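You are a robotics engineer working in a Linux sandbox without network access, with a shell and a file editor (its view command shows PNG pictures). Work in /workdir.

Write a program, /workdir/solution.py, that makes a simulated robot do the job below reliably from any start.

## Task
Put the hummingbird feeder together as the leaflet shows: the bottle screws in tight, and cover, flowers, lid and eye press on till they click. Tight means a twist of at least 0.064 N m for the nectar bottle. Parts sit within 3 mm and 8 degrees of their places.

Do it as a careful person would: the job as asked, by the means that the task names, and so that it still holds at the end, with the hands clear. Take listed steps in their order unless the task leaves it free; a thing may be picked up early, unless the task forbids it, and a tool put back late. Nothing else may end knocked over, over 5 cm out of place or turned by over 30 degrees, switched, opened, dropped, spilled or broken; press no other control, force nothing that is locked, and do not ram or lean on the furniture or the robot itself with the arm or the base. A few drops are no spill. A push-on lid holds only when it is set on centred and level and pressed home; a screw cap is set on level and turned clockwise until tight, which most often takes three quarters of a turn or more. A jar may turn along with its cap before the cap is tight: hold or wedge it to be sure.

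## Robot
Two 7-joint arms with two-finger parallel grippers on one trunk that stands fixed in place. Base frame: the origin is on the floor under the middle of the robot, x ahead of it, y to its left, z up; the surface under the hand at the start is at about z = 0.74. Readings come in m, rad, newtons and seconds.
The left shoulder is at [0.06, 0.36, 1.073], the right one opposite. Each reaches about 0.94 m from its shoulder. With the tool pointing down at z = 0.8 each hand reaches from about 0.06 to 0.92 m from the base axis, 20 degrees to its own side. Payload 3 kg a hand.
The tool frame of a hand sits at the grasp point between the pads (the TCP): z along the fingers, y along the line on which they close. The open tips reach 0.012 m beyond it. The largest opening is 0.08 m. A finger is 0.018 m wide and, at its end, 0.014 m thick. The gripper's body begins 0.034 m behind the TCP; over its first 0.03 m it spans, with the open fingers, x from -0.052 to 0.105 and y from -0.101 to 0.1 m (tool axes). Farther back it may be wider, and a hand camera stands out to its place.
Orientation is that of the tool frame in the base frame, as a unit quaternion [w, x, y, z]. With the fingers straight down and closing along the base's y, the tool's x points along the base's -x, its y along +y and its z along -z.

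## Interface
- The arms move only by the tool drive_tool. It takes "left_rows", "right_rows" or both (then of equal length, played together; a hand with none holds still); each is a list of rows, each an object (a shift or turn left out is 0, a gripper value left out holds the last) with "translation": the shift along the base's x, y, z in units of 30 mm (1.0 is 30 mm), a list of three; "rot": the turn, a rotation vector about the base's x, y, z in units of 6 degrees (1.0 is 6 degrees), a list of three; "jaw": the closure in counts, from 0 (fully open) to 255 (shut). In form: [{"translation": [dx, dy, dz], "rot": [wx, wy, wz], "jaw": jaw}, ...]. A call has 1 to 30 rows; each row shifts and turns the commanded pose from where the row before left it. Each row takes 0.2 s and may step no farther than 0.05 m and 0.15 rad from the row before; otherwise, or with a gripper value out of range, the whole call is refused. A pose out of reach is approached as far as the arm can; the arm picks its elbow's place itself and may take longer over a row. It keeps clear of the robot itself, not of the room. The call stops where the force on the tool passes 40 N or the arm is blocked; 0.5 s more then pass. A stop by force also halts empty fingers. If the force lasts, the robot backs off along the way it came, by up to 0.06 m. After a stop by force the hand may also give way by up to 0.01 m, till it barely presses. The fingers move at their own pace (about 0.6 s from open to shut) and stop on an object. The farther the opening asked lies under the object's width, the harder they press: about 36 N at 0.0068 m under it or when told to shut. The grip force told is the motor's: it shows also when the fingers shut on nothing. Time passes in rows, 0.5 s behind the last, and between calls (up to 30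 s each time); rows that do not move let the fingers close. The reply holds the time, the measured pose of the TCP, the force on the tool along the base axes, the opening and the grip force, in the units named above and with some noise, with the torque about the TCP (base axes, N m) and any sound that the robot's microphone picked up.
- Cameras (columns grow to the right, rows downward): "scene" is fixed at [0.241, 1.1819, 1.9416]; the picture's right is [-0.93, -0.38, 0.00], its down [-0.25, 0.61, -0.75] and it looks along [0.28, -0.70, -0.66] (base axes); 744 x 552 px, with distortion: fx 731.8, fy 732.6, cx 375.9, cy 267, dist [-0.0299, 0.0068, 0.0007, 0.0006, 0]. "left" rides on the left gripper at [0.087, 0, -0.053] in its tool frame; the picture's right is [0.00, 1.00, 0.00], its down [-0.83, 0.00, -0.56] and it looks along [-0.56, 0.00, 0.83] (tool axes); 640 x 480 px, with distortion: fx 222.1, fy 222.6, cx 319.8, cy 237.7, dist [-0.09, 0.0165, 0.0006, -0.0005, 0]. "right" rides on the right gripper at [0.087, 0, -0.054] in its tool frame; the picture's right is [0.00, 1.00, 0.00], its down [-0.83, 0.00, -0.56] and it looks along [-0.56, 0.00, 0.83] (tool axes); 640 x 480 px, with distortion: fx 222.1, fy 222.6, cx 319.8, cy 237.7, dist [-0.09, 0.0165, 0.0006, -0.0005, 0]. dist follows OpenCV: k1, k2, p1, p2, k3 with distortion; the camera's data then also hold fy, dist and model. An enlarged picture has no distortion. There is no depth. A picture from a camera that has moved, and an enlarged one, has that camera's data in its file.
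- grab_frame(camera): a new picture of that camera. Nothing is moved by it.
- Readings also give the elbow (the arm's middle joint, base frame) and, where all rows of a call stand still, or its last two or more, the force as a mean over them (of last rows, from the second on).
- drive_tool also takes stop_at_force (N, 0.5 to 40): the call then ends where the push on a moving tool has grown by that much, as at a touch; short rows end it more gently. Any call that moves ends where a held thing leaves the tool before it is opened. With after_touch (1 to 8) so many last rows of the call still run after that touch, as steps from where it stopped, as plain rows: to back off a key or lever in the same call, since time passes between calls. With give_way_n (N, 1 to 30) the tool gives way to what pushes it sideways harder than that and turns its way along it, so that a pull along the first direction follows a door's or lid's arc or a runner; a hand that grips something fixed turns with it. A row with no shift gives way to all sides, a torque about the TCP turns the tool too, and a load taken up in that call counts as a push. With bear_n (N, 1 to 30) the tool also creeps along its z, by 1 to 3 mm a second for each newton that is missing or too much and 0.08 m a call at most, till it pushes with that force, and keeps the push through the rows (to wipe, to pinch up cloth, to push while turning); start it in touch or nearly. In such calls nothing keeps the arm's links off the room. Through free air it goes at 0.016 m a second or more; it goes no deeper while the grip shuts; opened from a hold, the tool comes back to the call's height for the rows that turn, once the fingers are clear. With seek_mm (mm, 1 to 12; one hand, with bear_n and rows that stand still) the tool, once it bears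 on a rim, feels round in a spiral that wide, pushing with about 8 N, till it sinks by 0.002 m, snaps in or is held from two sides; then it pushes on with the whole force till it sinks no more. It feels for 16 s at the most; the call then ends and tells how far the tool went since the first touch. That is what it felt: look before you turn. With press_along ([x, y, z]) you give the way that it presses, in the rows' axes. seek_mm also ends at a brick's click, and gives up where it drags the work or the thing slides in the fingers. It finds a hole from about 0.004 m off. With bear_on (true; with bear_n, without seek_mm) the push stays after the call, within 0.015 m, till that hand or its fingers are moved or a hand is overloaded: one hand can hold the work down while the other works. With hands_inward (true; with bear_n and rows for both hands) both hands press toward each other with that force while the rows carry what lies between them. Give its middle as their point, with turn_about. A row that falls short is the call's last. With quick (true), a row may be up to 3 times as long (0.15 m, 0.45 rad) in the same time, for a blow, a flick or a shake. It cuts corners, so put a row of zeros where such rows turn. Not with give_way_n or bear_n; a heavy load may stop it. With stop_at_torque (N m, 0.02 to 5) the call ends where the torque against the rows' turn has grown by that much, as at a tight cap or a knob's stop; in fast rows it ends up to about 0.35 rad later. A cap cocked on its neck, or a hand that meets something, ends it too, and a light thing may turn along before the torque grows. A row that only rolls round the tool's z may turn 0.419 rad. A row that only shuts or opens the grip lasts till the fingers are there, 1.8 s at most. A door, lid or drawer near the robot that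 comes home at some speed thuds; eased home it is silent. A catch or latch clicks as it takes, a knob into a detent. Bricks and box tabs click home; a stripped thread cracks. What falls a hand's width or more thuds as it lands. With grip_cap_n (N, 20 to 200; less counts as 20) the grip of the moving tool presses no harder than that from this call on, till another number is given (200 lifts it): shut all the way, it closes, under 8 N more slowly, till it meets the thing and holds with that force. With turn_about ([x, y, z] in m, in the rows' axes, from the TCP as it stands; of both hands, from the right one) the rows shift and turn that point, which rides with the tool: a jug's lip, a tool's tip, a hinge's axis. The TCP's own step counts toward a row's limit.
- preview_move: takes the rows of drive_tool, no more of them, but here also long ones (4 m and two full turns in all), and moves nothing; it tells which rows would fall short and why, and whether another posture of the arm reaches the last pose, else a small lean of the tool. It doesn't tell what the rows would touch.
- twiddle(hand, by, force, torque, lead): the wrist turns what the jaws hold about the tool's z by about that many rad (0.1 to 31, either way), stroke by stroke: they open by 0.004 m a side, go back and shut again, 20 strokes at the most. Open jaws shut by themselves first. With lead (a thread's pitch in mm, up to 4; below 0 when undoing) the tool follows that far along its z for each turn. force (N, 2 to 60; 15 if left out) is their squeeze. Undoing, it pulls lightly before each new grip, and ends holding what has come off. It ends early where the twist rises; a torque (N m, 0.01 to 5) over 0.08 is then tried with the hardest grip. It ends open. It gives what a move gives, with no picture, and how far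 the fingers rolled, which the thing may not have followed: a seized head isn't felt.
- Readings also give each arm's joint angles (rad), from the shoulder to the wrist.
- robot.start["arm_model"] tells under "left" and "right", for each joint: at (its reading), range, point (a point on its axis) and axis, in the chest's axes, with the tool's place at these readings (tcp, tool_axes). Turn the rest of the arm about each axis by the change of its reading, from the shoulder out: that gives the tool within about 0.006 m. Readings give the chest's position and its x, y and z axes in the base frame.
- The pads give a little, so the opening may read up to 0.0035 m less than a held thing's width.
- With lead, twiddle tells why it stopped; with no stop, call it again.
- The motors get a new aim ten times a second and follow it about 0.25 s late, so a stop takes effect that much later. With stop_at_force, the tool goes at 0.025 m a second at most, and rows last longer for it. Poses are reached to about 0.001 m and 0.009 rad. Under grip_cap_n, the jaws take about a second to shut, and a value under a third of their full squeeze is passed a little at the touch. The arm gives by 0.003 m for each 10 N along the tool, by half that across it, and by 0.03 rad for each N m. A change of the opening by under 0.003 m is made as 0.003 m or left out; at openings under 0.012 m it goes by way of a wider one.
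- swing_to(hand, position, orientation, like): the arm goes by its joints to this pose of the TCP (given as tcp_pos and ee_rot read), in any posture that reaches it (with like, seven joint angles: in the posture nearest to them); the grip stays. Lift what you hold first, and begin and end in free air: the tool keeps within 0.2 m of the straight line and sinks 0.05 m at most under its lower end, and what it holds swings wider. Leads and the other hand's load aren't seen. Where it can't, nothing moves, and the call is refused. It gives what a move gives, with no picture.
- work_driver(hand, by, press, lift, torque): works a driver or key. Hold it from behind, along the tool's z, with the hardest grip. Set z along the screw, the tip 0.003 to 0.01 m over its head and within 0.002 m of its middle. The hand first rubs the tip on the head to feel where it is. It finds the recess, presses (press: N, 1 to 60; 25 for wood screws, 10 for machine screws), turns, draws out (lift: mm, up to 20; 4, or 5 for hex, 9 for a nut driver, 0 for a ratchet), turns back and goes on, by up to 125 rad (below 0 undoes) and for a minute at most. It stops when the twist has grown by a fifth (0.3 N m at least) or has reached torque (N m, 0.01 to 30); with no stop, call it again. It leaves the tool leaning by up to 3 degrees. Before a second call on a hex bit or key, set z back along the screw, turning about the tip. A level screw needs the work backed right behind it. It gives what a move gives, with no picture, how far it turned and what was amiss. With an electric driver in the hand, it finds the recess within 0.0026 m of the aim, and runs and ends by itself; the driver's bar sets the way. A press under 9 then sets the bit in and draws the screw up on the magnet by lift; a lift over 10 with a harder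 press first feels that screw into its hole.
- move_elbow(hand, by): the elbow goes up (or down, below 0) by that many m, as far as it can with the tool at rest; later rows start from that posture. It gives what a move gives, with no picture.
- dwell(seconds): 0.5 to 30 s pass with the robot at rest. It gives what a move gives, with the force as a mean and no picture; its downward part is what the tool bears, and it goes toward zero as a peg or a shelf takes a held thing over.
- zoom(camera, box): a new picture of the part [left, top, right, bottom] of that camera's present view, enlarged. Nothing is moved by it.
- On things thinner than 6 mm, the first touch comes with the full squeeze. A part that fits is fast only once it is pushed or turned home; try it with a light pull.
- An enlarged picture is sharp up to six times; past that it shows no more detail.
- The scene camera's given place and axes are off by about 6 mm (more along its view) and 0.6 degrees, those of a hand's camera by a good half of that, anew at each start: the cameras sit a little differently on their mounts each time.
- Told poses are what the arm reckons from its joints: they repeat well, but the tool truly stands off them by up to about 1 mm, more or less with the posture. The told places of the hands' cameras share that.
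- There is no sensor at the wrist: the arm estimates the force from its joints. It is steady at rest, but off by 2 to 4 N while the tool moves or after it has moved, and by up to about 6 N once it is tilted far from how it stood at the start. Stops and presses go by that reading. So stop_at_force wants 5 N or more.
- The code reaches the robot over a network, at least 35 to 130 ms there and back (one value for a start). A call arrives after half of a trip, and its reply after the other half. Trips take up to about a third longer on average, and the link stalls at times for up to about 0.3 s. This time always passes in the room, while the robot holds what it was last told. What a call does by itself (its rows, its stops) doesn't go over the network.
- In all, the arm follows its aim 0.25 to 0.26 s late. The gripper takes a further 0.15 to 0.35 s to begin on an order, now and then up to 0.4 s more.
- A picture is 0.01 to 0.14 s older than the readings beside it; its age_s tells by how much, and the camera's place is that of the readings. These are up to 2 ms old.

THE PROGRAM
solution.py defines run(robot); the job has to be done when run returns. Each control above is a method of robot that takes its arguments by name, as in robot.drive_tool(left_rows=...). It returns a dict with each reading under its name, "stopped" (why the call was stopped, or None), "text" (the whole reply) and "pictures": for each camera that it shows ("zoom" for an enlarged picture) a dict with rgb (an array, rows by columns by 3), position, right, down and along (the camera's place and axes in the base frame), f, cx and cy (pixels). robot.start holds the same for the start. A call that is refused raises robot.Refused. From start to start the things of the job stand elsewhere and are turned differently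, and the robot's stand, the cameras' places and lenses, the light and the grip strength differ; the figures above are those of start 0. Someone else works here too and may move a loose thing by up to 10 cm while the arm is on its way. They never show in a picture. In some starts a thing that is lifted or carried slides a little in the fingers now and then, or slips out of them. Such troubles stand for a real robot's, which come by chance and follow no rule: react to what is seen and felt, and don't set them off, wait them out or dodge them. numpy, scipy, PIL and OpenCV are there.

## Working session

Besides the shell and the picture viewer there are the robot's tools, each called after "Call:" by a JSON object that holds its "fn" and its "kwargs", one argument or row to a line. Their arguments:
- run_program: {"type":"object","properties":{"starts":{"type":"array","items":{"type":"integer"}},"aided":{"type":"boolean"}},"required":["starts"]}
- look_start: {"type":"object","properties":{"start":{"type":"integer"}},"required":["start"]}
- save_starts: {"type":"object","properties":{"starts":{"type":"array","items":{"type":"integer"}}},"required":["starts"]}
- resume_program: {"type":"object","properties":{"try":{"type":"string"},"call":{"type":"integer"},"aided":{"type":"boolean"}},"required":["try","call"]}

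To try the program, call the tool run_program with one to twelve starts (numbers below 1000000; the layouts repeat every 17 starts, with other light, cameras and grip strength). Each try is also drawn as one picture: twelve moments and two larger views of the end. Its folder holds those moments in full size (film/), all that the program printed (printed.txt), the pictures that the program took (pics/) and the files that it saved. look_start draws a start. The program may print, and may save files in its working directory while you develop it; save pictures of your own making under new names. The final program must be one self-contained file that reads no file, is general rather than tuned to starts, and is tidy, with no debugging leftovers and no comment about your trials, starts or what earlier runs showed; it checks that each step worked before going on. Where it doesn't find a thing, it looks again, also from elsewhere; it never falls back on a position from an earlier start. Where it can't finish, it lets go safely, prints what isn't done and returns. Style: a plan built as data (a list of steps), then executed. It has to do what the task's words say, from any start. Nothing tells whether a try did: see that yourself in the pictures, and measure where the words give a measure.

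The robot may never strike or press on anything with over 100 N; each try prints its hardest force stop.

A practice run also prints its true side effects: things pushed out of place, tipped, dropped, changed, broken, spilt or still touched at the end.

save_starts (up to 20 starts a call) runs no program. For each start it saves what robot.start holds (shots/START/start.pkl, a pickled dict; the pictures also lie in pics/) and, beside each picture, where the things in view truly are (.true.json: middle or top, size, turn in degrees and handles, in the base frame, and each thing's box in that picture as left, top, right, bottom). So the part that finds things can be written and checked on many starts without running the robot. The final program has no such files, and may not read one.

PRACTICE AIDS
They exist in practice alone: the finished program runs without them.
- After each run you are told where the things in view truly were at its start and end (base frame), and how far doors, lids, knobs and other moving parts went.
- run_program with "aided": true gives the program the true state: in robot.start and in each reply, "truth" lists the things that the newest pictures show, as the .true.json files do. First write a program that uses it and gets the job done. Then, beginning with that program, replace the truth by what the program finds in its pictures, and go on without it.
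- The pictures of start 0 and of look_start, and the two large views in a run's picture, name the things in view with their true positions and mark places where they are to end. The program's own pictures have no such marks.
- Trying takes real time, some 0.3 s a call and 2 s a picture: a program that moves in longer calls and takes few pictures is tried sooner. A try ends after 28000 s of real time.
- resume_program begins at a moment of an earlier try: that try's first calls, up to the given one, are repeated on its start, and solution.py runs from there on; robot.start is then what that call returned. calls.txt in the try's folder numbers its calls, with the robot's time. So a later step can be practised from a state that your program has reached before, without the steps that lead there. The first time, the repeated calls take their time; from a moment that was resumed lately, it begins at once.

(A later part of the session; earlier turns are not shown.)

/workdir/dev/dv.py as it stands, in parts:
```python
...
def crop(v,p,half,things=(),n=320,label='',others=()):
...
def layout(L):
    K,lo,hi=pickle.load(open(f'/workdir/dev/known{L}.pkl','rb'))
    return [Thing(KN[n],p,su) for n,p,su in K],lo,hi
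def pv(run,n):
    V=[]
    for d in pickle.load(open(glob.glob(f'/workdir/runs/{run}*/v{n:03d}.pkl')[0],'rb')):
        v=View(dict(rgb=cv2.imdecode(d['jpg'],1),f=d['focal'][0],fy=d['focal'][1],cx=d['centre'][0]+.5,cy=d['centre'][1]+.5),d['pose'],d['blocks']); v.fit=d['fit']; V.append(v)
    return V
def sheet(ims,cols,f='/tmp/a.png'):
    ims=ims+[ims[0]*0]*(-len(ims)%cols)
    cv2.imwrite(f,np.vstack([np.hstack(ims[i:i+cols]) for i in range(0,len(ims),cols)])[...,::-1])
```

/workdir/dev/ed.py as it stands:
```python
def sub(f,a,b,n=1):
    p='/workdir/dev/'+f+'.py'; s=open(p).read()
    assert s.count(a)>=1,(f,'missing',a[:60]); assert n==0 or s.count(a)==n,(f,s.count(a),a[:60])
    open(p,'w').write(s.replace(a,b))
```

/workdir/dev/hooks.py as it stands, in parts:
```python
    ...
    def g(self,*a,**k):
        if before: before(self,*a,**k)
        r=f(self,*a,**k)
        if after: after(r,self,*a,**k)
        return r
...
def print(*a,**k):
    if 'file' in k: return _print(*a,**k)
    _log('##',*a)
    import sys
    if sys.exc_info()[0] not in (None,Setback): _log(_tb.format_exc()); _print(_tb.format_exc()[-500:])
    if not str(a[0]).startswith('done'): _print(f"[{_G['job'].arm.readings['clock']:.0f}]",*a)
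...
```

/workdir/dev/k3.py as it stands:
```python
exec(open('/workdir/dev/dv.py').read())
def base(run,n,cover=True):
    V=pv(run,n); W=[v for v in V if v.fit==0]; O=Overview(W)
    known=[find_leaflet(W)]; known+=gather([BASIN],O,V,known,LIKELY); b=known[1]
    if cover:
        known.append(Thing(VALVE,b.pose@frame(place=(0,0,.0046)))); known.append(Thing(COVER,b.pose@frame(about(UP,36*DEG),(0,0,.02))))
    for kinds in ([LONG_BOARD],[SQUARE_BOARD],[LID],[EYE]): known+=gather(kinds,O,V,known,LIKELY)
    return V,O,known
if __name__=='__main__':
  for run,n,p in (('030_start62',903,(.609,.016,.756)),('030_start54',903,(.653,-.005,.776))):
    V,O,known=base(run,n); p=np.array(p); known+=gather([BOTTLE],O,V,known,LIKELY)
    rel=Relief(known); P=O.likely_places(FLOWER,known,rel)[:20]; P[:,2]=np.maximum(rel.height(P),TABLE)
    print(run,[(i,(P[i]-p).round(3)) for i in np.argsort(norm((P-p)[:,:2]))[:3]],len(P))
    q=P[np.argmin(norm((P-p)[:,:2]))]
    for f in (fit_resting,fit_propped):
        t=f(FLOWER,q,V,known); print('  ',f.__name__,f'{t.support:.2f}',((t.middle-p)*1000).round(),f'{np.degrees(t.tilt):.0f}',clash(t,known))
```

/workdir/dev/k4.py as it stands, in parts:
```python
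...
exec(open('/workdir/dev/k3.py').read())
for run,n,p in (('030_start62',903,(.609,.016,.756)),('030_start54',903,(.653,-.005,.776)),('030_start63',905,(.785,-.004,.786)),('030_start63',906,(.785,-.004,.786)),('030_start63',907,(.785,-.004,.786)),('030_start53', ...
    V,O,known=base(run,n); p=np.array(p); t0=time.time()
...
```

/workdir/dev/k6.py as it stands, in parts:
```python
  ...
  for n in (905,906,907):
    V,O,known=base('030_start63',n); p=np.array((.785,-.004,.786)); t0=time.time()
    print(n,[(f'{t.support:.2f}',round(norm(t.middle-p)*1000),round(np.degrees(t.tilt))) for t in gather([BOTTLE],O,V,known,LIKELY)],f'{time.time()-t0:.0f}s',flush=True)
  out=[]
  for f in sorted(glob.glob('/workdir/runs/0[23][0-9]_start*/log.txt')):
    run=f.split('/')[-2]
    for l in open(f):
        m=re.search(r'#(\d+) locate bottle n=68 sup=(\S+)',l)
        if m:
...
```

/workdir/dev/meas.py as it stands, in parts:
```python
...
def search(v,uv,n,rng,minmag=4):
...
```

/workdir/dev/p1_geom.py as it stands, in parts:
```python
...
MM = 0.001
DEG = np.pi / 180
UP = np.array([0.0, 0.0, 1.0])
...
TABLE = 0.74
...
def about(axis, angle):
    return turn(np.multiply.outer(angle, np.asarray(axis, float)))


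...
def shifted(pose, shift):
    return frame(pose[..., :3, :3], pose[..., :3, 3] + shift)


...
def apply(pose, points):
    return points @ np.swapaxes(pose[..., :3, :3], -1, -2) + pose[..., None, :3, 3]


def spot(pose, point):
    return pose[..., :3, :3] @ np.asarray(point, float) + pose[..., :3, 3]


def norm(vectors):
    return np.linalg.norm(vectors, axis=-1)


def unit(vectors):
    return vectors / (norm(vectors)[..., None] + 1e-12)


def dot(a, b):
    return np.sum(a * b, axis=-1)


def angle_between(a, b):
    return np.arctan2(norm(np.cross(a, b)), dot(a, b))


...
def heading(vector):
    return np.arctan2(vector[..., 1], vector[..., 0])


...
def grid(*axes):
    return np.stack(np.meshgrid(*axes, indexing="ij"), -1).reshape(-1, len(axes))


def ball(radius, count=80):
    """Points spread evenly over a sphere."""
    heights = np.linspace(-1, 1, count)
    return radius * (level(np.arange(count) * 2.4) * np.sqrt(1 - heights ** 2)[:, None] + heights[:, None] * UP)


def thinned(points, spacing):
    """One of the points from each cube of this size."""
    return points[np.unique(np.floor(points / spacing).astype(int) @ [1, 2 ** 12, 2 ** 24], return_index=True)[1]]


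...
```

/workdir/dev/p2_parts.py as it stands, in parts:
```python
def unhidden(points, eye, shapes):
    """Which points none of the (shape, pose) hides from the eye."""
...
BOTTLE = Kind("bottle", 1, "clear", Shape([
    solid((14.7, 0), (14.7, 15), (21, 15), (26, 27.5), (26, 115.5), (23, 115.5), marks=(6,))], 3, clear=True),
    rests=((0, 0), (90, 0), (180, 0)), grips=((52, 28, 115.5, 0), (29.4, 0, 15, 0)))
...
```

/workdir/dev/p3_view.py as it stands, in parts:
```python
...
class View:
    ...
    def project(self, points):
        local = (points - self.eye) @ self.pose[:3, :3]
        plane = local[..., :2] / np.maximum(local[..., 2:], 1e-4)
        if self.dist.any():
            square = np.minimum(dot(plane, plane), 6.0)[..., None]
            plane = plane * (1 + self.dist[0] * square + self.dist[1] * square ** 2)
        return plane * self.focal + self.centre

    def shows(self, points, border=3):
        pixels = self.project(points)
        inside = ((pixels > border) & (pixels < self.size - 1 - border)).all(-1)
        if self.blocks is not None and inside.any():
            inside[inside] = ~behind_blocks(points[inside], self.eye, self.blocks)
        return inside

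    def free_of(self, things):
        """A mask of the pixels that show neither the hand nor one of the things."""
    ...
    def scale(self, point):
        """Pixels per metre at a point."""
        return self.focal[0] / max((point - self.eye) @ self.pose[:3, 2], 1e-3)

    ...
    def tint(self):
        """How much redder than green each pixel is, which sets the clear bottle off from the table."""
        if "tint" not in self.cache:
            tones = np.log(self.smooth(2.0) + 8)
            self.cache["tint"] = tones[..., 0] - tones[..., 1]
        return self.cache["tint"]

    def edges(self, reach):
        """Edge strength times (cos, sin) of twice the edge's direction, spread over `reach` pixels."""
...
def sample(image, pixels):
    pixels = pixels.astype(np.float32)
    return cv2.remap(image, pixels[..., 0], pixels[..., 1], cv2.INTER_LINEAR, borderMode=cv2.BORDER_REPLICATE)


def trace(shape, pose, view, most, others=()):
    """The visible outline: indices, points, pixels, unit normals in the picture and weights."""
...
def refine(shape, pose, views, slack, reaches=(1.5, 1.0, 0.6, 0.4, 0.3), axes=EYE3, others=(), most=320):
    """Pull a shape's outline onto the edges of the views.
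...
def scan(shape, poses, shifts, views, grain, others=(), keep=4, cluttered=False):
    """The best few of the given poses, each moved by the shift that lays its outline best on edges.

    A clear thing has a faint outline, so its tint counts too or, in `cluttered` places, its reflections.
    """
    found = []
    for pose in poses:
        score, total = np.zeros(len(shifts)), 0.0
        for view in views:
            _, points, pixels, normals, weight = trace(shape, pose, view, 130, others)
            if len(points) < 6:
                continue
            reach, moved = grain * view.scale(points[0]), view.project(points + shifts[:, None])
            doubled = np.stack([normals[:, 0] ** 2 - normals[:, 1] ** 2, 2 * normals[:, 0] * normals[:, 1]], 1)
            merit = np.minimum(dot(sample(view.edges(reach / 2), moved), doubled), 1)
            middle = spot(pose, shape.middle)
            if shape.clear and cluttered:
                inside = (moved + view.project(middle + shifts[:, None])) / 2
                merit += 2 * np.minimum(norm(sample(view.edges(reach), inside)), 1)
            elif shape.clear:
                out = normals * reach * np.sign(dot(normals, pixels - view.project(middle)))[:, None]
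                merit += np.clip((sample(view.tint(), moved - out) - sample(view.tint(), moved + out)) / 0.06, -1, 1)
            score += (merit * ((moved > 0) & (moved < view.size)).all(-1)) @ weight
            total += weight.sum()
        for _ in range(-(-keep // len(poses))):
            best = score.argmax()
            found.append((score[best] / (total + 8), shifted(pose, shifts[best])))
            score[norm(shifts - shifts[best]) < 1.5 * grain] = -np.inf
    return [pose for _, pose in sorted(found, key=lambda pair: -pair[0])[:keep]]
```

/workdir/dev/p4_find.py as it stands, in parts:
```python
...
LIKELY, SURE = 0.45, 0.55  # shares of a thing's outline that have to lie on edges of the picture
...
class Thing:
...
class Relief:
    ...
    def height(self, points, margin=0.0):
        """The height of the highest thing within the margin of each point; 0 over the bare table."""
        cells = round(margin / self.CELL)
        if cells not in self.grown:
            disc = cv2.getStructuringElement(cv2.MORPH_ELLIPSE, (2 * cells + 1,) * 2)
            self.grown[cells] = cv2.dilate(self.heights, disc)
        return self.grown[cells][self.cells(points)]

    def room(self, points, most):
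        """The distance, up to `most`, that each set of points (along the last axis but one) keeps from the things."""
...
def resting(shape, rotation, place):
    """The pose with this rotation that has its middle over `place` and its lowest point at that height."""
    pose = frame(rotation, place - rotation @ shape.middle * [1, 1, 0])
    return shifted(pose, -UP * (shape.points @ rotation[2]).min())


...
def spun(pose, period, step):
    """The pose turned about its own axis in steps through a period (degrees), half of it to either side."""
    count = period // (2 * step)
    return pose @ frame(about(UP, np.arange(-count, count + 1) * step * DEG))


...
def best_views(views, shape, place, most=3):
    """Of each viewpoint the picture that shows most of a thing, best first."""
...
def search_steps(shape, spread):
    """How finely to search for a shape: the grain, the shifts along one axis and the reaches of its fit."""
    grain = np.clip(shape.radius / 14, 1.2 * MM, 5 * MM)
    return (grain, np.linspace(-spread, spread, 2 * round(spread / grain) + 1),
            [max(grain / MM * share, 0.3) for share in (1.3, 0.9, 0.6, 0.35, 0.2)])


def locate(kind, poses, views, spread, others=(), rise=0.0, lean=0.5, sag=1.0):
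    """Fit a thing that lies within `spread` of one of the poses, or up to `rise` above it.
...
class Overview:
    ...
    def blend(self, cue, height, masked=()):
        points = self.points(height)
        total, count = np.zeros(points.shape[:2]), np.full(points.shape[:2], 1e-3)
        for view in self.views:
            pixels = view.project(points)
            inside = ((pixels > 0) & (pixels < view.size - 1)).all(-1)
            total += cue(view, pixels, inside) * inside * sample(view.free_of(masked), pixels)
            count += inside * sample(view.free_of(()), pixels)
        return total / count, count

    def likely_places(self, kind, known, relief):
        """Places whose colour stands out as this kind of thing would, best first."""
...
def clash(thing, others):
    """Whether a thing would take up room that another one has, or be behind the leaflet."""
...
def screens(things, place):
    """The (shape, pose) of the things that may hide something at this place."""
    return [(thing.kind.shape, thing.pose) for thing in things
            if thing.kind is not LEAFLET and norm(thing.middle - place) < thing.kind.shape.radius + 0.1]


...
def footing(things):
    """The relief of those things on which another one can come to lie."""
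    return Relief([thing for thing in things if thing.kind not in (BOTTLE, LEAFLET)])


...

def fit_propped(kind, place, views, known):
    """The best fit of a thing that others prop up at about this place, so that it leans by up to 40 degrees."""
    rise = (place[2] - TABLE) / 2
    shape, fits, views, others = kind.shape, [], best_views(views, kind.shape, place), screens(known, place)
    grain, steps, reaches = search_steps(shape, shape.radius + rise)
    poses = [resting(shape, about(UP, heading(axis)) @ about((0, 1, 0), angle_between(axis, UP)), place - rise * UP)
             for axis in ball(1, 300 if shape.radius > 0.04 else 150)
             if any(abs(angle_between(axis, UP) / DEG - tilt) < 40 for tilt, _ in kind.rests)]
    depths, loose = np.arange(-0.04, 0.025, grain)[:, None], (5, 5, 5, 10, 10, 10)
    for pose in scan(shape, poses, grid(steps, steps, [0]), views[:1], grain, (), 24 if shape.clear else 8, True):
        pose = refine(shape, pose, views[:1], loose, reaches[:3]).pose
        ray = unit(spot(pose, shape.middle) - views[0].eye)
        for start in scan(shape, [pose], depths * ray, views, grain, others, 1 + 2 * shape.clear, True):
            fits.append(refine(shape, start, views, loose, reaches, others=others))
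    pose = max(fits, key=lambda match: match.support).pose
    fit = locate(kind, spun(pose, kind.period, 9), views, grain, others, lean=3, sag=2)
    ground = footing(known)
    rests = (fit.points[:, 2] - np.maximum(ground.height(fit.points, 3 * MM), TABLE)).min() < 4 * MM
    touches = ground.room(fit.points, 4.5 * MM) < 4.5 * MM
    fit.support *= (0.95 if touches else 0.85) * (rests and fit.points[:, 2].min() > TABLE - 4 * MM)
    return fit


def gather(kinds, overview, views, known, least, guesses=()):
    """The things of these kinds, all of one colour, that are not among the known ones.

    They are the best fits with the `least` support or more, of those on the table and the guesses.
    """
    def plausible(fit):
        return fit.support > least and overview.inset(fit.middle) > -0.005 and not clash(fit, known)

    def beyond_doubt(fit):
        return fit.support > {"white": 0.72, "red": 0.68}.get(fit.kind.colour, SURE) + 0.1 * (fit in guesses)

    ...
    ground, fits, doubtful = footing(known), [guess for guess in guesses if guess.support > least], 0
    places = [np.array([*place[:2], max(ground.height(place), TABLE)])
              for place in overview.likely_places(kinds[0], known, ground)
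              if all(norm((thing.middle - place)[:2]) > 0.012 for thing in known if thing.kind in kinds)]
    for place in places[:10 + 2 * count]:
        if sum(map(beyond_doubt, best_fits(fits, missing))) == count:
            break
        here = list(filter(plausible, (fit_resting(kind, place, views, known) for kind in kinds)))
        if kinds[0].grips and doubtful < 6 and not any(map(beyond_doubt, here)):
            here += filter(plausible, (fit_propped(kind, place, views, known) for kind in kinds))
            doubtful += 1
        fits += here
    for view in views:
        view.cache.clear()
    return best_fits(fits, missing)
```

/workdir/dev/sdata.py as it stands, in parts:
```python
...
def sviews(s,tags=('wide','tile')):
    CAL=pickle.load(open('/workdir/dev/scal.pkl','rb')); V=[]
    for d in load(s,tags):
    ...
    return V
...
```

```bash
cd /workdir; grep -n -i "bottle\|survey" runs/031_start68/log.txt | grep -v "found.*cover" | sed -n 1,200p | awk 'NR>14' | cut -c1-170 | head -40; ls runs/031_start68/v9*; ls runs/031_start73/v9*;  grep -n -i "bottle\|survey" runs/031_start73/log.txt | tail -22 | cut -c1-170
```

```text
195:[ 977.4] ## setback: the bottle is not where it was
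196:[ 981.2] survey
197:[1027.4]    missing 1 ['bottle']
198:[1103.2]    missing 1 ['bottle']
200:[1182.2]    missing 1 ['bottle']
203:[1182.2] ## setback: no bottle is to be seen
204:[1182.2] survey
205:[1257.7]    missing 1 ['bottle']
206:[1334.4]    missing 1 ['bottle']
207:[1414.8]    missing 1 ['bottle']
210:[1414.8] ## setback: no bottle is to be seen
211:[1414.8] ## NOT done: screw the bottle in tight
212:[1414.8] ## NOT done: press the lid onto the bottle
runs/031_start68/v901.pkl
runs/031_start68/v902.pkl
runs/031_start68/v903.pkl
runs/031_start68/v904.pkl
runs/031_start68/v905.pkl
runs/031_start68/v906.pkl
runs/031_start68/v907.pkl
runs/031_start68/v908.pkl
runs/031_start68/v909.pkl
runs/031_start68/v910.pkl
runs/031_start68/v911.pkl
runs/031_start68/v912.pkl
runs/031_start68/v913.pkl
runs/031_start73/v901.pkl
runs/031_start73/v902.pkl
runs/031_start73/v903.pkl
runs/031_start73/v904.pkl
runs/031_start73/v905.pkl
runs/031_start73/v906.pkl
runs/031_start73/v907.pkl
runs/031_start73/v908.pkl
runs/031_start73/v909.pkl
174:[ 679.9]    #66 locate bottle n=68 sup=0.62 d=(-5.5 -25.5 -1.4) at=(0.7601 -0.3142 0.7646) tilt=90.0 yaw=10
177:[ 692.6]    DEV DROP bottle (0.715 -0.127 0.868)
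178:[ 693.6] ## setback: the bottle slipped out of the fingers
179:[ 696.5] survey
180:[ 747.1]   found [('basin', '(0.678 0.142)', 0, 0.81), ('bottle', '(0.737 -0.166)', 75, 0.64)]
182:[ 765.0] take bottle at (0.737 -0.166 0.772) tilt 75 right score 9.2 tilts (39 -36) w=0.052000000000000005 goal (0.678 0.142 0.785) 0
183:[ 769.2]    #67 locate bottle n=1 sup=0.64 d=(0.6 -0.6 0.5) at=(0.7379 -0.1659 0.7726) tilt=75.7 yaw=147
184:[ 769.2]    #68 locate bottle n=68 sup=0.45 d=(-17.4 -42.0 0.0) at=(0.7381 -0.1655 0.7658) tilt=90.2 yaw=-49
188:[ 778.8] ## setback: the bottle slipped out of the fingers
189:[ 781.9] survey
190:[ 824.6]   found [('basin', '(0.679 0.143)', 0, 0.81), ('bottle', '(0.733 -0.158)', 90, 0.53)]
192:[ 824.6] take bottle at (0.733 -0.158 0.766) tilt 90 left score 8.0 tilts (-32 63) w=0.052000000000000005 goal (0.679 0.143 0.785) 0
193:[ 858.4]    #69 locate bottle n=1 sup=0.22 d=(1.1 2.1 -0.1) at=(0.7332 -0.1565 0.7656) tilt=90.5 yaw=-43
194:[ 858.4]    #70 locate bottle n=68 sup=0.24 d=(-105.3 3.8 -0.1) at=(0.7430 -0.1532 0.7659) tilt=90.0 yaw=-2
195:[ 858.4] ## setback: the bottle is not where it was
196:[ 862.0] survey
197:[ 896.5]    missing 1 ['bottle']
198:[ 974.2]    missing 1 ['bottle']
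199:[1049.0]    missing 1 ['bottle']
202:[1049.0] ## setback: no bottle is to be seen
203:[1049.0] ## NOT done: screw the bottle in tight
204:[1049.0] ## NOT done: press the lid onto the bottle
```

```bash
cd /workdir; sed -n 184,190p runs/031_start73/log.txt | cut -c1-200; sed -n 165,195p runs/031_start68/log.txt | cut -c1-170; cat > /tmp/b1.py <<'E'
__name__='x'
exec(open('/workdir/dev/k3.py').read())
ims=[]
for run,n,p in (('031_start68',908,(.744,-.151,.772)),('031_start73',907,(.732,-.156,.773))):
    V=pv(run,n); p=np.array(p)
    for v in best_views(V,BOTTLE.shape,p): ims.append(crop(v,p,.11,n=400,label=run))
sheet(ims,3)
E
python /tmp/b1.py
```

```text
[ 769.2]    #68 locate bottle n=68 sup=0.45 d=(-17.4 -42.0 0.0) at=(0.7381 -0.1655 0.7658) tilt=90.2 yaw=-49
[ 775.1]    feel short=0.9 (-0.8 -0.2 -0.5) F (-0.7 -0.4 2.0)
[ 777.6]    hold (68.1 0.0 90.7) gap 0.0513
[ 778.8]    ! drive_tool right the held thing left the tool; the commanded p heard None p (0.6996 -0.1212 0.8543) F (-0.2 -2.1 -1.0) gap 0.0269
[ 778.8] ## setback: the bottle slipped out of the fingers
[ 781.9] survey
[ 824.6]   found [('basin', '(0.679 0.143)', 0, 0.81), ('bottle', '(0.733 -0.158)', 90, 0.53)]
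[ 836.8] take flower at (0.560 -0.020 0.750) tilt 54 left score 7.5 tilts (5 54) w=0.023 goal (0.643 0.140 0.763) 0
[ 843.4]    #62 locate flower n=1 sup=0.84 d=(-0.1 1.0 -0.6) at=(0.5599 -0.0186 0.7492) tilt=53.6 yaw=-56
[ 843.4]    #63 locate flower n=58 sup=0.72 d=(20.0 2.8 -9.0) at=(0.5600 -0.0208 0.7499) tilt=48.1 yaw=-65
[ 850.3]    feel short=1.0 (0.3 0.0 -0.9) F (-0.4 -0.2 0.5)
[ 852.5]    hold (-19.7 -0.0 19.7) gap 0.0224
[ 857.3]    #64 held sup=0.89 d=(-0.3 0.2 0.0) rot=(0.2 0.6 -1.5)
[ 857.3]    #65 locate cover n=13 sup=0.86 d=(0.2 -1.0 0.5) at=(0.6043 0.1196 0.7770) tilt=0.0 yaw=99
[ 860.7]    feel short=0.7 (-0.4 -0.5 0.2) F (0.6 -2.1 2.1)
[ 865.0]    feel short=0.6 (-0.2 0.3 0.5) F (-1.0 -2.5 3.4)
[ 875.0]    #66 locate cover n=13 sup=0.81 d=(0.0 0.6 0.3) at=(0.6043 0.1202 0.7769) tilt=0.1 yaw=98
[ 880.9]    settle left (0.1 -0.4 0.9) 0.54
[ 882.5]    feel short=1.1 (0.0 0.1 1.1) F (-0.5 -1.0 4.1)
[ 883.3]    ! drive_tool left  heard snap p (0.6436 0.1394 0.7990) F (-1.7 0.2 8.8) gap 0.0
[ 884.1]    push 9N/2@99.0 5N/2@99.1 clicked True
[ 885.7]    #67 locate cover n=13 sup=0.81 d=(0.1 0.1 0.3) at=(0.6043 0.1203 0.7769) tilt=0.1 yaw=98
[ 885.7]    #68 locate flower n=9 sup=0.85 d=(0.1 -0.2 -0.0) at=(0.6428 0.1394 0.7753) tilt=0.3 yaw=27
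[ 885.7] ## done: press flower 5 into the cover
[ 893.5] take bottle at (0.758 -0.345 0.766) tilt 90 right score 8.5 tilts (27 -63) w=0.052000000000000005 goal (0.604 0.120 0.785) 0
[ 896.7]    #69 locate bottle n=1 sup=0.58 d=(-0.4 0.1 -0.4) at=(0.7575 -0.3456 0.7659) tilt=89.9 yaw=96
[ 896.7]    #70 locate bottle n=68 sup=0.59 d=(-19.5 -42.8 -0.3) at=(0.7575 -0.3455 0.7659) tilt=89.9 yaw=95
[ 902.6]    feel short=1.0 (-0.0 -0.4 -0.9) F (1.7 0.3 -0.3)
[ 905.2]    hold (90.5 -0.0 53.5) gap 0.0512
[ 909.0]    DEV DROP bottle (0.672 -0.114 0.892)
[ 910.1] ## setback: the bottle slipped out of the fingers
[ 913.3] survey
[ 957.8]   found [('basin', '(0.604 0.120)', 0, 0.78), ('bottle', '(0.745 -0.148)', 87, 0.61)]
[ 957.8]   truth [('(0.744 -0.151 0.772)', 77)]
[ 957.8] take bottle at (0.745 -0.148 0.766) tilt 87 left score 7.8 tilts (-34 54) w=0.052000000000000005 goal (0.604 0.120 0.785) 0
[ 977.4]    #71 locate bottle n=1 sup=0.27 d=(-1.1 2.0 -4.0) at=(0.7437 -0.1462 0.7654) tilt=85.3 yaw=103
[ 977.4]    #72 locate bottle n=68 sup=0.25 d=(-55.7 -14.5 89.9) at=(0.7467 -0.1624 0.7981) tilt=179.9 yaw=-180
[ 977.4] ## setback: the bottle is not where it was
```

View /tmp/a.png

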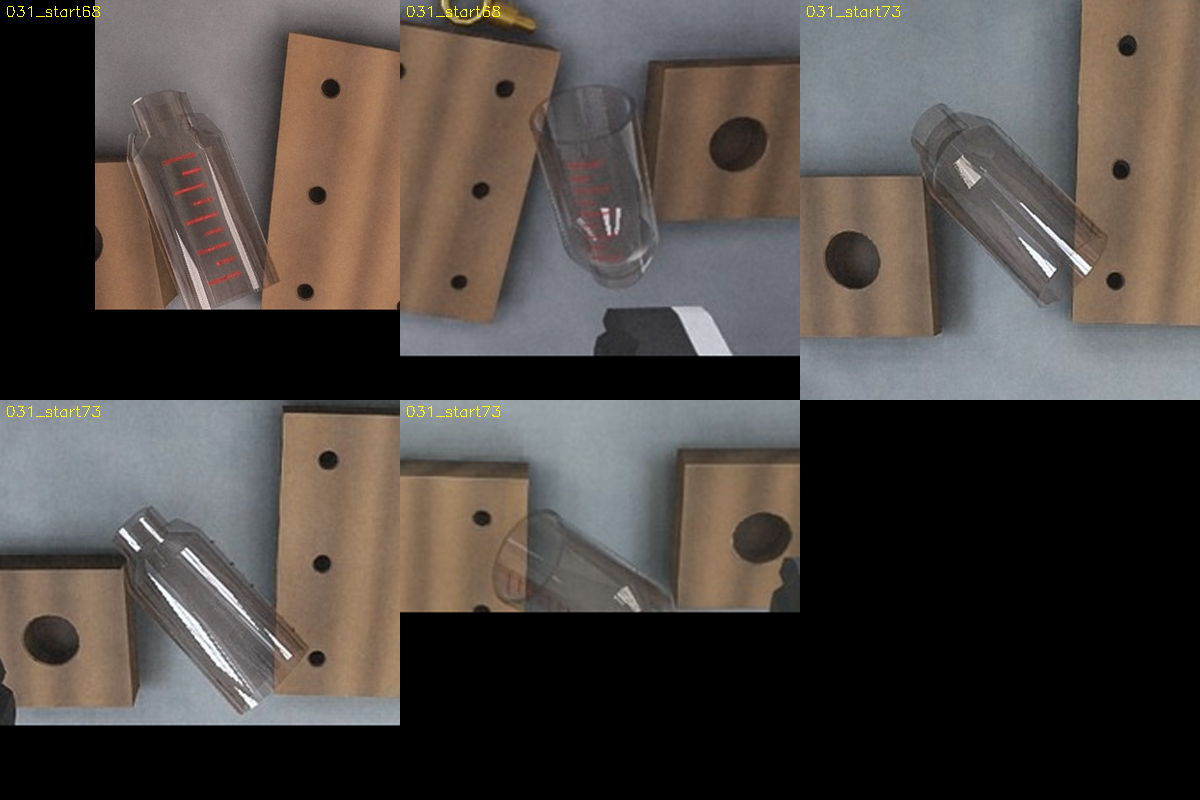

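```bash
cd /workdir; cat > /tmp/b2.py <<'E'
__name__='x'
exec(open('/workdir/dev/k3.py').read())
for run,ns,p in (('031_start68',(907,908,909,910),(.744,-.151,.772)),('031_start73',(905,906,907,908,909),(.732,-.156,.773))):
  for n in ns:
    V,O,known=base(run,n); p=np.array(p); g=footing(known)
    P=O.likely_places(BOTTLE,known,g)[:12]; P[:,2]=np.maximum(g.height(P),TABLE)
    near=[i for i in range(len(P)) if norm((P[i]-p)[:2])<.07]
    print(run,n,[t.kind.name[:4] for t in known],'places',[(i,((P[i]-p)*1000).round().tolist()) for i in near])
    for i in near[:2]:
        out=[]
        for f in (fit_resting,fit_propped):
            t0=time.time(); t=f(BOTTLE,P[i],V,known); out.append(f'{f.__name__[4:]} {t.support:.2f} {((t.middle-p)*1000).round()} {np.degrees(t.tilt):.0f} clash={clash(t,known)} {time.time()-t0:.0f}s')
        print('    ',i,*out,flush=True)
E
python /tmp/b2.py
```

```text
031_start68 907 ['leaf', 'basi', 'floa', 'cove', 'long', 'squa', 'lid', 'hang'] places [(0, [-24.0, -24.0, -32.0]), (1, [14.0, 33.0, -32.0])]
     0 resting 0.57 [ 1.  3. -6.] 88 clash=False 1s propped 0.00 [-10.  15. -14.] 88 clash=False 7s
     1 resting 0.35 [57. 27. -6.] 90 clash=True 2s propped 0.00 [18. 12. -1.] 132 clash=True 9s
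031_start68 908 ['leaf', 'basi', 'floa', 'cove', 'long', 'squa', 'lid', 'hang'] places [(0, [-16.0, -12.0, -32.0])]
     0 resting 0.37 [-70. -27.  -6.] 91 clash=True 2s propped 0.00 [-16.  21.  16.] 149 clash=False 9s
031_start68 909 ['leaf', 'basi', 'floa', 'cove', 'long', 'squa', 'lid', 'hang'] places [(0, [-26.0, -32.0, -32.0]), (1, [-4.0, 38.0, -32.0])]
     0 resting 0.39 [-70. -39.  -6.] 93 clash=True 1s propped 0.00 [-3. 14. 24.] 171 clash=False 6s
     1 resting 0.52 [-56.  40.  -6.] 90 clash=True 1s propped 0.00 [-6. -1.  7.] 176 clash=False 6s
031_start68 910 ['leaf', 'basi', 'floa', 'cove', 'long', 'squa', 'lid', 'hang'] places [(0, [-26.0, -27.0, -32.0]), (1, [16.0, 33.0, -32.0])]
     0 resting 0.60 [ 1.  3. -6.] 87 clash=False 2s propped 0.00 [-1.  7. -2.] 110 clash=False 7s
     1 resting 0.35 [63. 15. -6.] 90 clash=True 2s propped 0.00 [15. 33. 15.] 142 clash=True 8s
031_start73 905 ['leaf', 'basi', 'floa', 'cove', 'long', 'squa', 'lid', 'hang'] places [(0, [28.0, 33.0, -33.0])]
     0 resting 0.37 [65. 23. -7.] 90 clash=True 1s propped 0.65 [  5. -10.  -1.] 75 clash=False 6s
031_start73 906 ['leaf', 'basi', 'floa', 'cove', 'long', 'squa', 'lid', 'hang'] places [(0, [-14.0, 16.0, -33.0])]
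     0 resting 0.53 [ 1. -2. -7.] 90 clash=False 1s propped 0.00 [-12.  11.  -0.] 109 clash=False 6s
031_start73 907 ['leaf', 'basi', 'floa', 'cove', 'long', 'squa', 'lid', 'hang'] places [(0, [16.0, 21.0, -33.0])]
     0 resting 0.42 [17. 20. -7.] 89 clash=True 2s propped 0.00 [-5.  8. 37.] 150 clash=False 8s
031_start73 908 ['leaf', 'basi', 'floa', 'cove', 'long', 'squa', 'lid', 'hang'] places [(0, [28.0, 36.0, -33.0])]
     0 resting 0.34 [65. 36. -7.] 90 clash=True 2s propped 0.57 [-0. -0. -1.] 73 clash=False 8s
031_start73 909 ['leaf', 'basi', 'floa', 'cove', 'long', 'squa', 'lid', 'hang'] places [(0, [-14.0, 16.0, -33.0])]
     0 resting 0.54 [ 1. -2. -7.] 90 clash=False 1s propped 0.00 [-12.  11.   1.] 109 clash=False 6s
```

```bash
cd /workdir/dev; cat > /tmp/b3.py <<'E'
__name__='x'
exec(open('/workdir/dev/k3.py').read())
def scan2(shape, poses, shiftsl, views, grain, others=(), keep=4, mode=0):
    found = []
    for pose,shifts in zip(poses,shiftsl):
        score, total = np.zeros(len(shifts)), 0.0
        for view in views:
            _, points, pixels, normals, weight = trace(shape, pose, view, 130, others)
            if len(points) < 6:
                continue
            reach, moved = grain * view.scale(points[0]), view.project(points + shifts[:, None])
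            doubled = np.stack([normals[:, 0] ** 2 - normals[:, 1] ** 2, 2 * normals[:, 0] * normals[:, 1]], 1)
            merit = np.minimum(dot(sample(view.edges(reach / 2), moved), doubled), 1)
            middle = spot(pose, shape.middle)
            if mode==1:
                inside = (moved + view.project(middle + shifts[:, None])) / 2
                merit += 2 * np.minimum(norm(sample(view.edges(reach), inside)), 1)
            elif mode==2:
                out = normals * reach * np.sign(dot(normals, pixels - view.project(middle)))[:, None]
                merit += np.clip((sample(view.tint(), moved - out) - sample(view.tint(), moved + out)) / 0.06, -1, 1)
            score += (merit * ((moved > 0) & (moved < view.size)).all(-1)) @ weight
            total += weight.sum()
        best = score.argmax()
        found.append((score[best] / (total + 8), shifted(pose, shifts[best])))
    return [pose for _, pose in sorted(found, key=lambda pair: -pair[0])[:keep]]
def lying(shape,place,steps,ground):
    skin=thinned(shape.skin,6*MM); shifts=grid(steps,steps,[0]); poses=[];S=[]
    for yaw in np.arange(0,360,6):
        tilted=np.array([resting(shape,about(UP,yaw*DEG)@about((0,1,0),t*DEG),np.array([*place[:2],TABLE])) for t in np.arange(55,126,5)])
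        rises=[]
        for pose in tilted:
            pts=apply(pose,skin); pts=pts[(skin*[1,1,0])@pose[2,:3]<0]
            rises.append(np.maximum((ground.height(pts+shifts[:,None])-pts[:,2]).max(1),0))
        rises=np.array(rises); h=rises+np.array([spot(p,shape.middle)[2] for p in tilted])[:,None]
        for pose,rise,ok in zip(tilted,rises,h<h.min(0)+1.5*MM):
            if ok.any(): poses.append(pose); S.append(shifts[ok]+rise[ok,None]*UP)
    return poses,S
CASES=(('031_start68',(907,908,909,910,911),(.744,-.151,.772)),('031_start73',(906,907,908,909),(.732,-.156,.773)),('030_start63',(905,906,907),(.785,-.004,.786)))
for run,ns,p in CASES:
  for n in ns:
    V,O,known=base(run,n); p=np.array(p); g=footing(known)
    P=O.likely_places(BOTTLE,known,g)[:12]; i=[i for i in range(len(P)) if norm((P[i]-p)[:2])<.07][0]; q=np.array([*P[i][:2],TABLE])
    shape=BOTTLE.shape; views=best_views(V,shape,q); others=screens(known,q); grain,steps,reaches=search_steps(shape,.055)
    t0=time.time(); poses,S=lying(shape,q,steps,g); out=f'{run} {n} rank{i} {len(poses)} {time.time()-t0:.0f}s'
    for mode in (0,1,2):
        t0=time.time(); C=scan2(shape,poses,S,views,grain,others,40,mode)
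        M=[refine(shape,c,views,(5,5,3,4,4,6),reaches,others=others) for c in C]
        k=int(np.argmax([m.support for m in M])); t=Thing(BOTTLE,M[k].pose)
        good=[j for j,m in enumerate(M) if norm(spot(m.pose,shape.middle)-p)<.005]
        out+=f' | {M[k].support:.2f} {norm(t.middle-p)*1000:.0f}mm {np.degrees(t.tilt):.0f} {good[:3]}'
    print(out,f'{time.time()-t0:.0f}s',flush=True)
E
python /tmp/b3.py
```

```text
031_start68 907 rank0 695 7s | 0.72 1mm 76 [0, 3, 4] | 0.40 5mm 92 [1, 2, 27] | 0.72 1mm 76 [1, 9, 10] 7s
031_start68 908 rank0 702 6s | 0.59 3mm 76 [2] | 0.31 29mm 60 [] | 0.59 3mm 76 [8, 13, 23] 7s
031_start68 909 rank0 692 6s | 0.46 67mm 84 [] | 0.46 8mm 76 [] | 0.64 2mm 76 [19, 21, 24] 3s
031_start68 910 rank0 682 6s | 0.71 1mm 76 [0, 1, 9] | 0.45 9mm 89 [1, 17, 26] | 0.71 1mm 76 [0, 3, 15] 7s
031_start68 911 rank0 704 6s | 0.60 2mm 77 [1, 8, 11] | 0.34 18mm 65 [] | 0.60 2mm 77 [19, 39] 9s
031_start73 906 rank0 738 6s | 0.69 1mm 72 [28, 31] | 0.69 1mm 73 [1, 2, 9] | 0.69 1mm 73 [2, 8, 19] 3s
031_start73 907 rank0 759 6s | 0.68 1mm 73 [5, 10, 14] | 0.38 20mm 91 [] | 0.68 1mm 73 [5, 8, 18] 8s
031_start73 908 rank0 745 6s | 0.60 1mm 73 [0, 1, 2] | 0.30 44mm 100 [] | 0.60 1mm 73 [0, 1, 2] 7s
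031_start73 909 rank0 737 6s | 0.65 1mm 72 [31] | 0.68 1mm 73 [1, 4, 14] | 0.68 1mm 73 [0, 2, 15] 3s
030_start63 905 rank0 581 6s | 0.57 1mm 80 [0, 9, 10] | 0.57 1mm 80 [0, 1, 3] | 0.56 1mm 80 [19] 9s
030_start63 906 rank2 544 7s | 0.45 66mm 84 [] | 0.47 16mm 102 [26, 29, 32] | 0.44 77mm 86 [] 6s
030_start63 907 rank0 535 7s | 0.39 59mm 87 [] | 0.61 2mm 81 [0, 10, 13] | 0.43 13mm 80 [] 6s
```

```bash
cd /workdir/dev; mkdir -p bak2; cp p?_*.py hooks.py bak2/; cat > /tmp/e.py <<'E'
from ed import sub
sub('p3_view','''    """The best few of the given poses, each moved by the shift that lays its outline best on edges.

    A clear thing has a faint outline, so its tint counts too or, in `cluttered` places, its reflections.
    """
    found = []
    for pose in poses:
''','''    """The best few of the given poses, each moved by the shift that lays its outline best on edges.

    The `shifts` are one array for all poses, or a list with an array for each. A clear thing has a faint
    outline, so its tint counts too or, in `cluttered` places, its reflections.
    """
    found = []
    for pose, shifts in zip(poses, shifts if isinstance(shifts, list) else itertools.repeat(shifts)):
''')
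sub('p4_find','''            count += inside * sample(view.free_of(()), pixels)
''','''            count += inside * sample(view.free_of(()), pixels)
            view.cache.clear()
''')
s=open('p4_find.py').read()
a=s.index('def fit_propped'); b=s.index('def gather')
s=s[:a]+'''def touches(thing, ground):
    return ground.room(thing.points, 4.5 * MM) < 4.5 * MM


def lying_poses(shape, place, shifts, ground):
    """How a long round thing can lie across the ground round a place: poses, and for each the shifts that fit it.

    At each spot and heading it takes the slope at which its middle is lowest.
    """
    skin, poses, fitting = thinned(shape.skin, 6 * MM), [], []
    for yaw in np.arange(0, 360, 6):
        sloped = np.array([resting(shape, about(UP, yaw * DEG) @ about((0, 1, 0), tilt * DEG), np.array([*place[:2], TABLE]))
                           for tilt in range(55, 126, 5)])
        undersides = [apply(pose, skin[skin[:, :2] @ pose[2, :2] < 0]) for pose in sloped]
        rises = np.array([(ground.height(points + shifts[:, None]) - points[:, 2]).max(1).clip(0) for points in undersides])
        heights = rises + spot(sloped, shape.middle)[:, 2:]
        for pose, rise, lowest in zip(sloped, rises, heights < heights.min(0) + 1.5 * MM):
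            if lowest.any():
                poses.append(pose)
                fitting.append(shifts[lowest] + rise[lowest, None] * UP)
    return poses, fitting


def fit_propped(kind, place, views, known):
    """The best fit of a thing that others prop up at about this place, so that it leans by up to 40 degrees."""
    def credit(pose):
        thing = Thing(kind, pose)
        rests = (thing.points[:, 2] - np.maximum(ground.height(thing.points, 3 * MM), TABLE)).min() < 4 * MM
        return (0.95 if touches(thing, ground) else 0.85) * (rests and thing.points[:, 2].min() > TABLE - 4 * MM)

    shape, ground, rise = kind.shape, footing(known), (place[2] - TABLE) / 2
    views, others = best_views(views, shape, place), screens(known, place)
    grain, steps, reaches = search_steps(shape, shape.radius + rise)
    poses = [resting(shape, about(UP, heading(axis)) @ about((0, 1, 0), angle_between(axis, UP)), place - rise * UP)
             for axis in ball(1, 300 if shape.radius > 0.04 else 150)
             if any(abs(angle_between(axis, UP) / DEG - tilt) < 40 for tilt, _ in kind.rests)]
    shifts, depths, loose = grid(steps, steps, [0]), np.arange(-0.04, 0.025, grain)[:, None], (5, 5, 5, 10, 10, 10)
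    starts = []
    for pose in scan(shape, poses, shifts, views[:1], grain, (), 12 if shape.clear else 8, True):
        pose = refine(shape, pose, views[:1], loose, reaches[:3]).pose
        ray = unit(spot(pose, shape.middle) - views[0].eye)
        starts += scan(shape, [pose], depths * ray, views, grain, others, 1 + 2 * shape.clear, True)
    matches = [refine(shape, start, views, loose, reaches, others=others) for start in starts]
    if kind is BOTTLE:
        poses, shifts = lying_poses(shape, place, shifts, ground)
        matches += [refine(shape, start, views, (5, 5, 3, 4, 4, 6), reaches, others=others)
                    for keep, cluttered in ((40, False), (15, True))
                    for start in scan(shape, poses, shifts, views, grain, others, keep, cluttered)]
    pose = max(matches, key=lambda match: match.support * max(credit(match.pose), 0.8)).pose
    fit = locate(kind, spun(pose, kind.period, 9), views, grain, others, lean=3, sag=2)
    fit.support *= credit(fit.pose)
    return fit


'''+s[b:]
open('p4_find.py','w').write(s)
sub('p4_find','''        if kinds[0].grips and doubtful < 6 and not any(map(beyond_doubt, here)):
''','''        settled = any(beyond_doubt(fit) and not (fit.kind is BOTTLE and touches(fit, ground)) for fit in here)
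        if kinds[0].grips and doubtful < 6 and not settled:
''')
sub('p4_find','''        fits += here
    for view in views:
        view.cache.clear()
''','''        fits += here
        for view in views:
            view.cache.clear()
''')
E
PYTHONPATH=. python /tmp/e.py; grep -n "def spot" -A4 p1_geom.py; cat > k7.py <<'E'
__name__='x'
exec(open('/workdir/dev/k3.py').read())
CASES=(('031_start68',(907,908,909,910,911),(.744,-.151,.772)),('031_start73',(906,907,908,909),(.732,-.156,.773)),('030_start63',(905,906,907),(.785,-.004,.786)))
for run,ns,p in CASES[int(sys.argv[1]):int(sys.argv[2])]:
  for n in ns:
    V,O,known=base(run,n); p=np.array(p); t0=time.time()
    print(run,n,[(f'{t.support:.2f}',round(norm(t.middle-p)*1000),round(np.degrees(t.tilt))) for t in gather([BOTTLE],O,V,known,LIKELY)],f'{time.time()-t0:.0f}s',flush=True)
E
(timeout 570 python k7.py 0 1 > /tmp/o1 2>&1 & timeout 570 python k7.py 1 3 > /tmp/o2 2>&1; wait); cat /tmp/o1 /tmp/o2
```

```text
56:def spot(pose, point):
57-    return pose[..., :3, :3] @ np.asarray(point, float) + pose[..., :3, 3]
58-
59-
60-def norm(vectors):
031_start68 907 [('0.68', 1, 76)] 30s
031_start68 908 [('0.56', 3, 77)] 32s
031_start68 909 [('0.60', 2, 76)] 22s
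031_start68 910 [('0.68', 1, 76)] 31s
031_start68 911 [('0.56', 2, 76)] 40s
031_start73 906 [('0.64', 1, 72)] 23s
031_start73 907 [('0.65', 1, 73)] 37s
031_start73 908 [('0.57', 1, 73)] 34s
031_start73 909 [('0.64', 1, 73)] 24s
030_start63 905 [('0.53', 1, 80)] 203s
030_start63 906 [('0.63', 105, 78)] 21s
030_start63 907 [('0.58', 2, 81)] 33s
```

```bash
cd /workdir/dev; cat > /tmp/b4.py <<'E'
__name__='x'
exec(open('/workdir/dev/k3.py').read())
V,O,known=base('030_start63',906); p=np.array((.785,-.004,.786))
r=gather([BOTTLE],O,V,known,LIKELY)[0]; print([(t.kind.name,round(t.support,2)) for t in known],r.support,r.middle)
sheet([crop(v,(r.middle+p)/2,.14,[r],n=420) for v in best_views(V,BOTTLE.shape,r.middle)],3)
E
python /tmp/b4.py
```

```text
[('leaflet', np.float64(0.89)), ('basin', np.float64(0.5)), ('float valve', 0.0), ('cover', 0.0), ('long board', np.float64(0.74)), ('square board', np.float64(0.77)), ('lid', np.float64(0.82)), ('hanging eye', np.float64(0.67))] 0.626343812285072 [ 0.74764857 -0.10157903  0.78873115]
```

View /tmp/a.png

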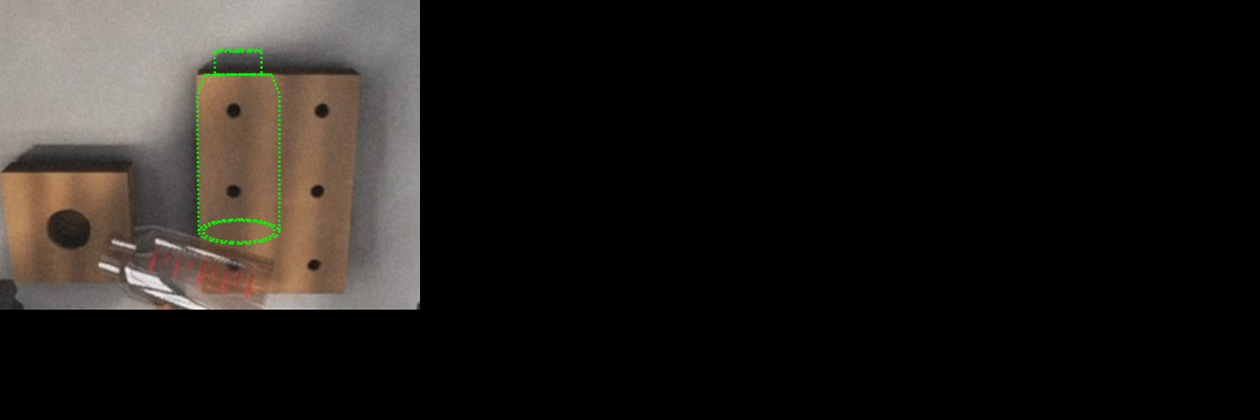

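```bash
cd /workdir/dev; cat > /tmp/b5.py <<'E'
__name__='x'
exec(open('/workdir/dev/k3.py').read())
import re
def busy(thing,views,others=()):
    out=[]
    for view in views:
        skin = apply(thing.pose, thing.kind.shape.skin[::len(thing.kind.shape.skin) // 400])
        seen = view.shows(skin) & unhidden(skin, view.eye, others)
        if seen.mean()<.4: continue
        px=view.project(thing.middle + 0.7 * (skin[seen] - thing.middle))
        out.append(norm(sample(view.edges(2*MM*view.scale(thing.middle)),px[None])).mean())
    return out
f=lambda x:'/'.join(f'{v:.2f}' for v in x)
if sys.argv[1]=='a':
  o=[]
  for s in sorted(SRUNS):
    V=sviews(s); K,lo,hi=layout(s%17); b=[k for k in K if k.kind is BOTTLE][0]
    o.append(f(busy(b,best_views(V,BOTTLE.shape,b.middle))))
  print('surveys',*o)
  for pat in ('n=68','n=1 '):
    o=[]
    for g in sorted(glob.glob('/workdir/runs/0[23][0-9]_start*/log.txt')):
      run=g.split('/')[-2]
      for l in open(g):
        m=re.search(r'#(\d+) locate bottle '+pat+r' ?sup=(\S+)',l)
        if m and float(m[2])>.5:
            try: V=pv(run,int(m[1]))
            except Exception: continue
            o+=busy(Thing(BOTTLE,V[0].fit),V)
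    print(pat,len(o),f(sorted(o)[:12]),np.median(o))
else:
  for run,n in (('030_start63',906),('031_start76',-1),('031_start78',-1),('030_start53',-1),('030_start60',-1)):
    if n<0: n=int(sorted(glob.glob(f'/workdir/runs/{run}/v9*.pkl'))[-1][-7:-4])
    V,O,known=base(run,n); g=footing(known); o=[]
    for q in O.likely_places(BOTTLE,known,g)[:4]:
        q=np.array([*q[:2],max(g.height(q),TABLE)])
        for fn in (fit_resting,fit_propped):
            t=fn(BOTTLE,q,V,known)
            if t.support>.37 and not clash(t,known): o.append(f'{fn.__name__[4]}{t.support:.2f}:'+f(busy(t,best_views(V,BOTTLE.shape,q))))
        for v in V: v.cache.clear()
    print(run,n,*o,flush=True)
E
(timeout 570 python /tmp/b5.py a > /tmp/o1 2>&1 & timeout 570 python /tmp/b5.py b > /tmp/o2 2>&1; wait); cat /tmp/o1 /tmp/o2
```

```text
surveys 0.89/0.76 0.83/0.59 0.88/0.86 0.93 0.80/0.70 0.85 0.86 0.70/0.47 0.97/0.60/0.67 0.86/0.68 0.57/0.56 0.69/0.84 0.50/0.78 1.06/0.53 0.88/0.55 1.01 0.86/0.56
n=68 56 0.38/0.45/0.52/0.53/0.54/0.55/0.56/0.61/0.62/0.66/0.66/0.68 0.8470882744363937
n=1  150 0.38/0.44/0.45/0.52/0.53/0.54/0.55/0.55/0.55/0.56/0.57/0.58 0.7722127030714758
030_start63 906 p0.63:0.22 p0.47:0.52 r0.38:0.32/0.37 p0.50:0.63
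031_start76 906 r0.47:0.47/0.39 p0.47:0.47/0.40 p0.44:0.27/0.29 p0.50:0.39/0.41 r0.47:0.24 p0.45:0.24
031_start78 909 p0.42:0.40/0.47 p0.43:0.27/0.36 r0.39:0.26/0.32 p0.51:0.69
030_start53 907 p0.50:0.23/0.34 p0.48:0.34/0.42 p0.49:0.31/0.34
```

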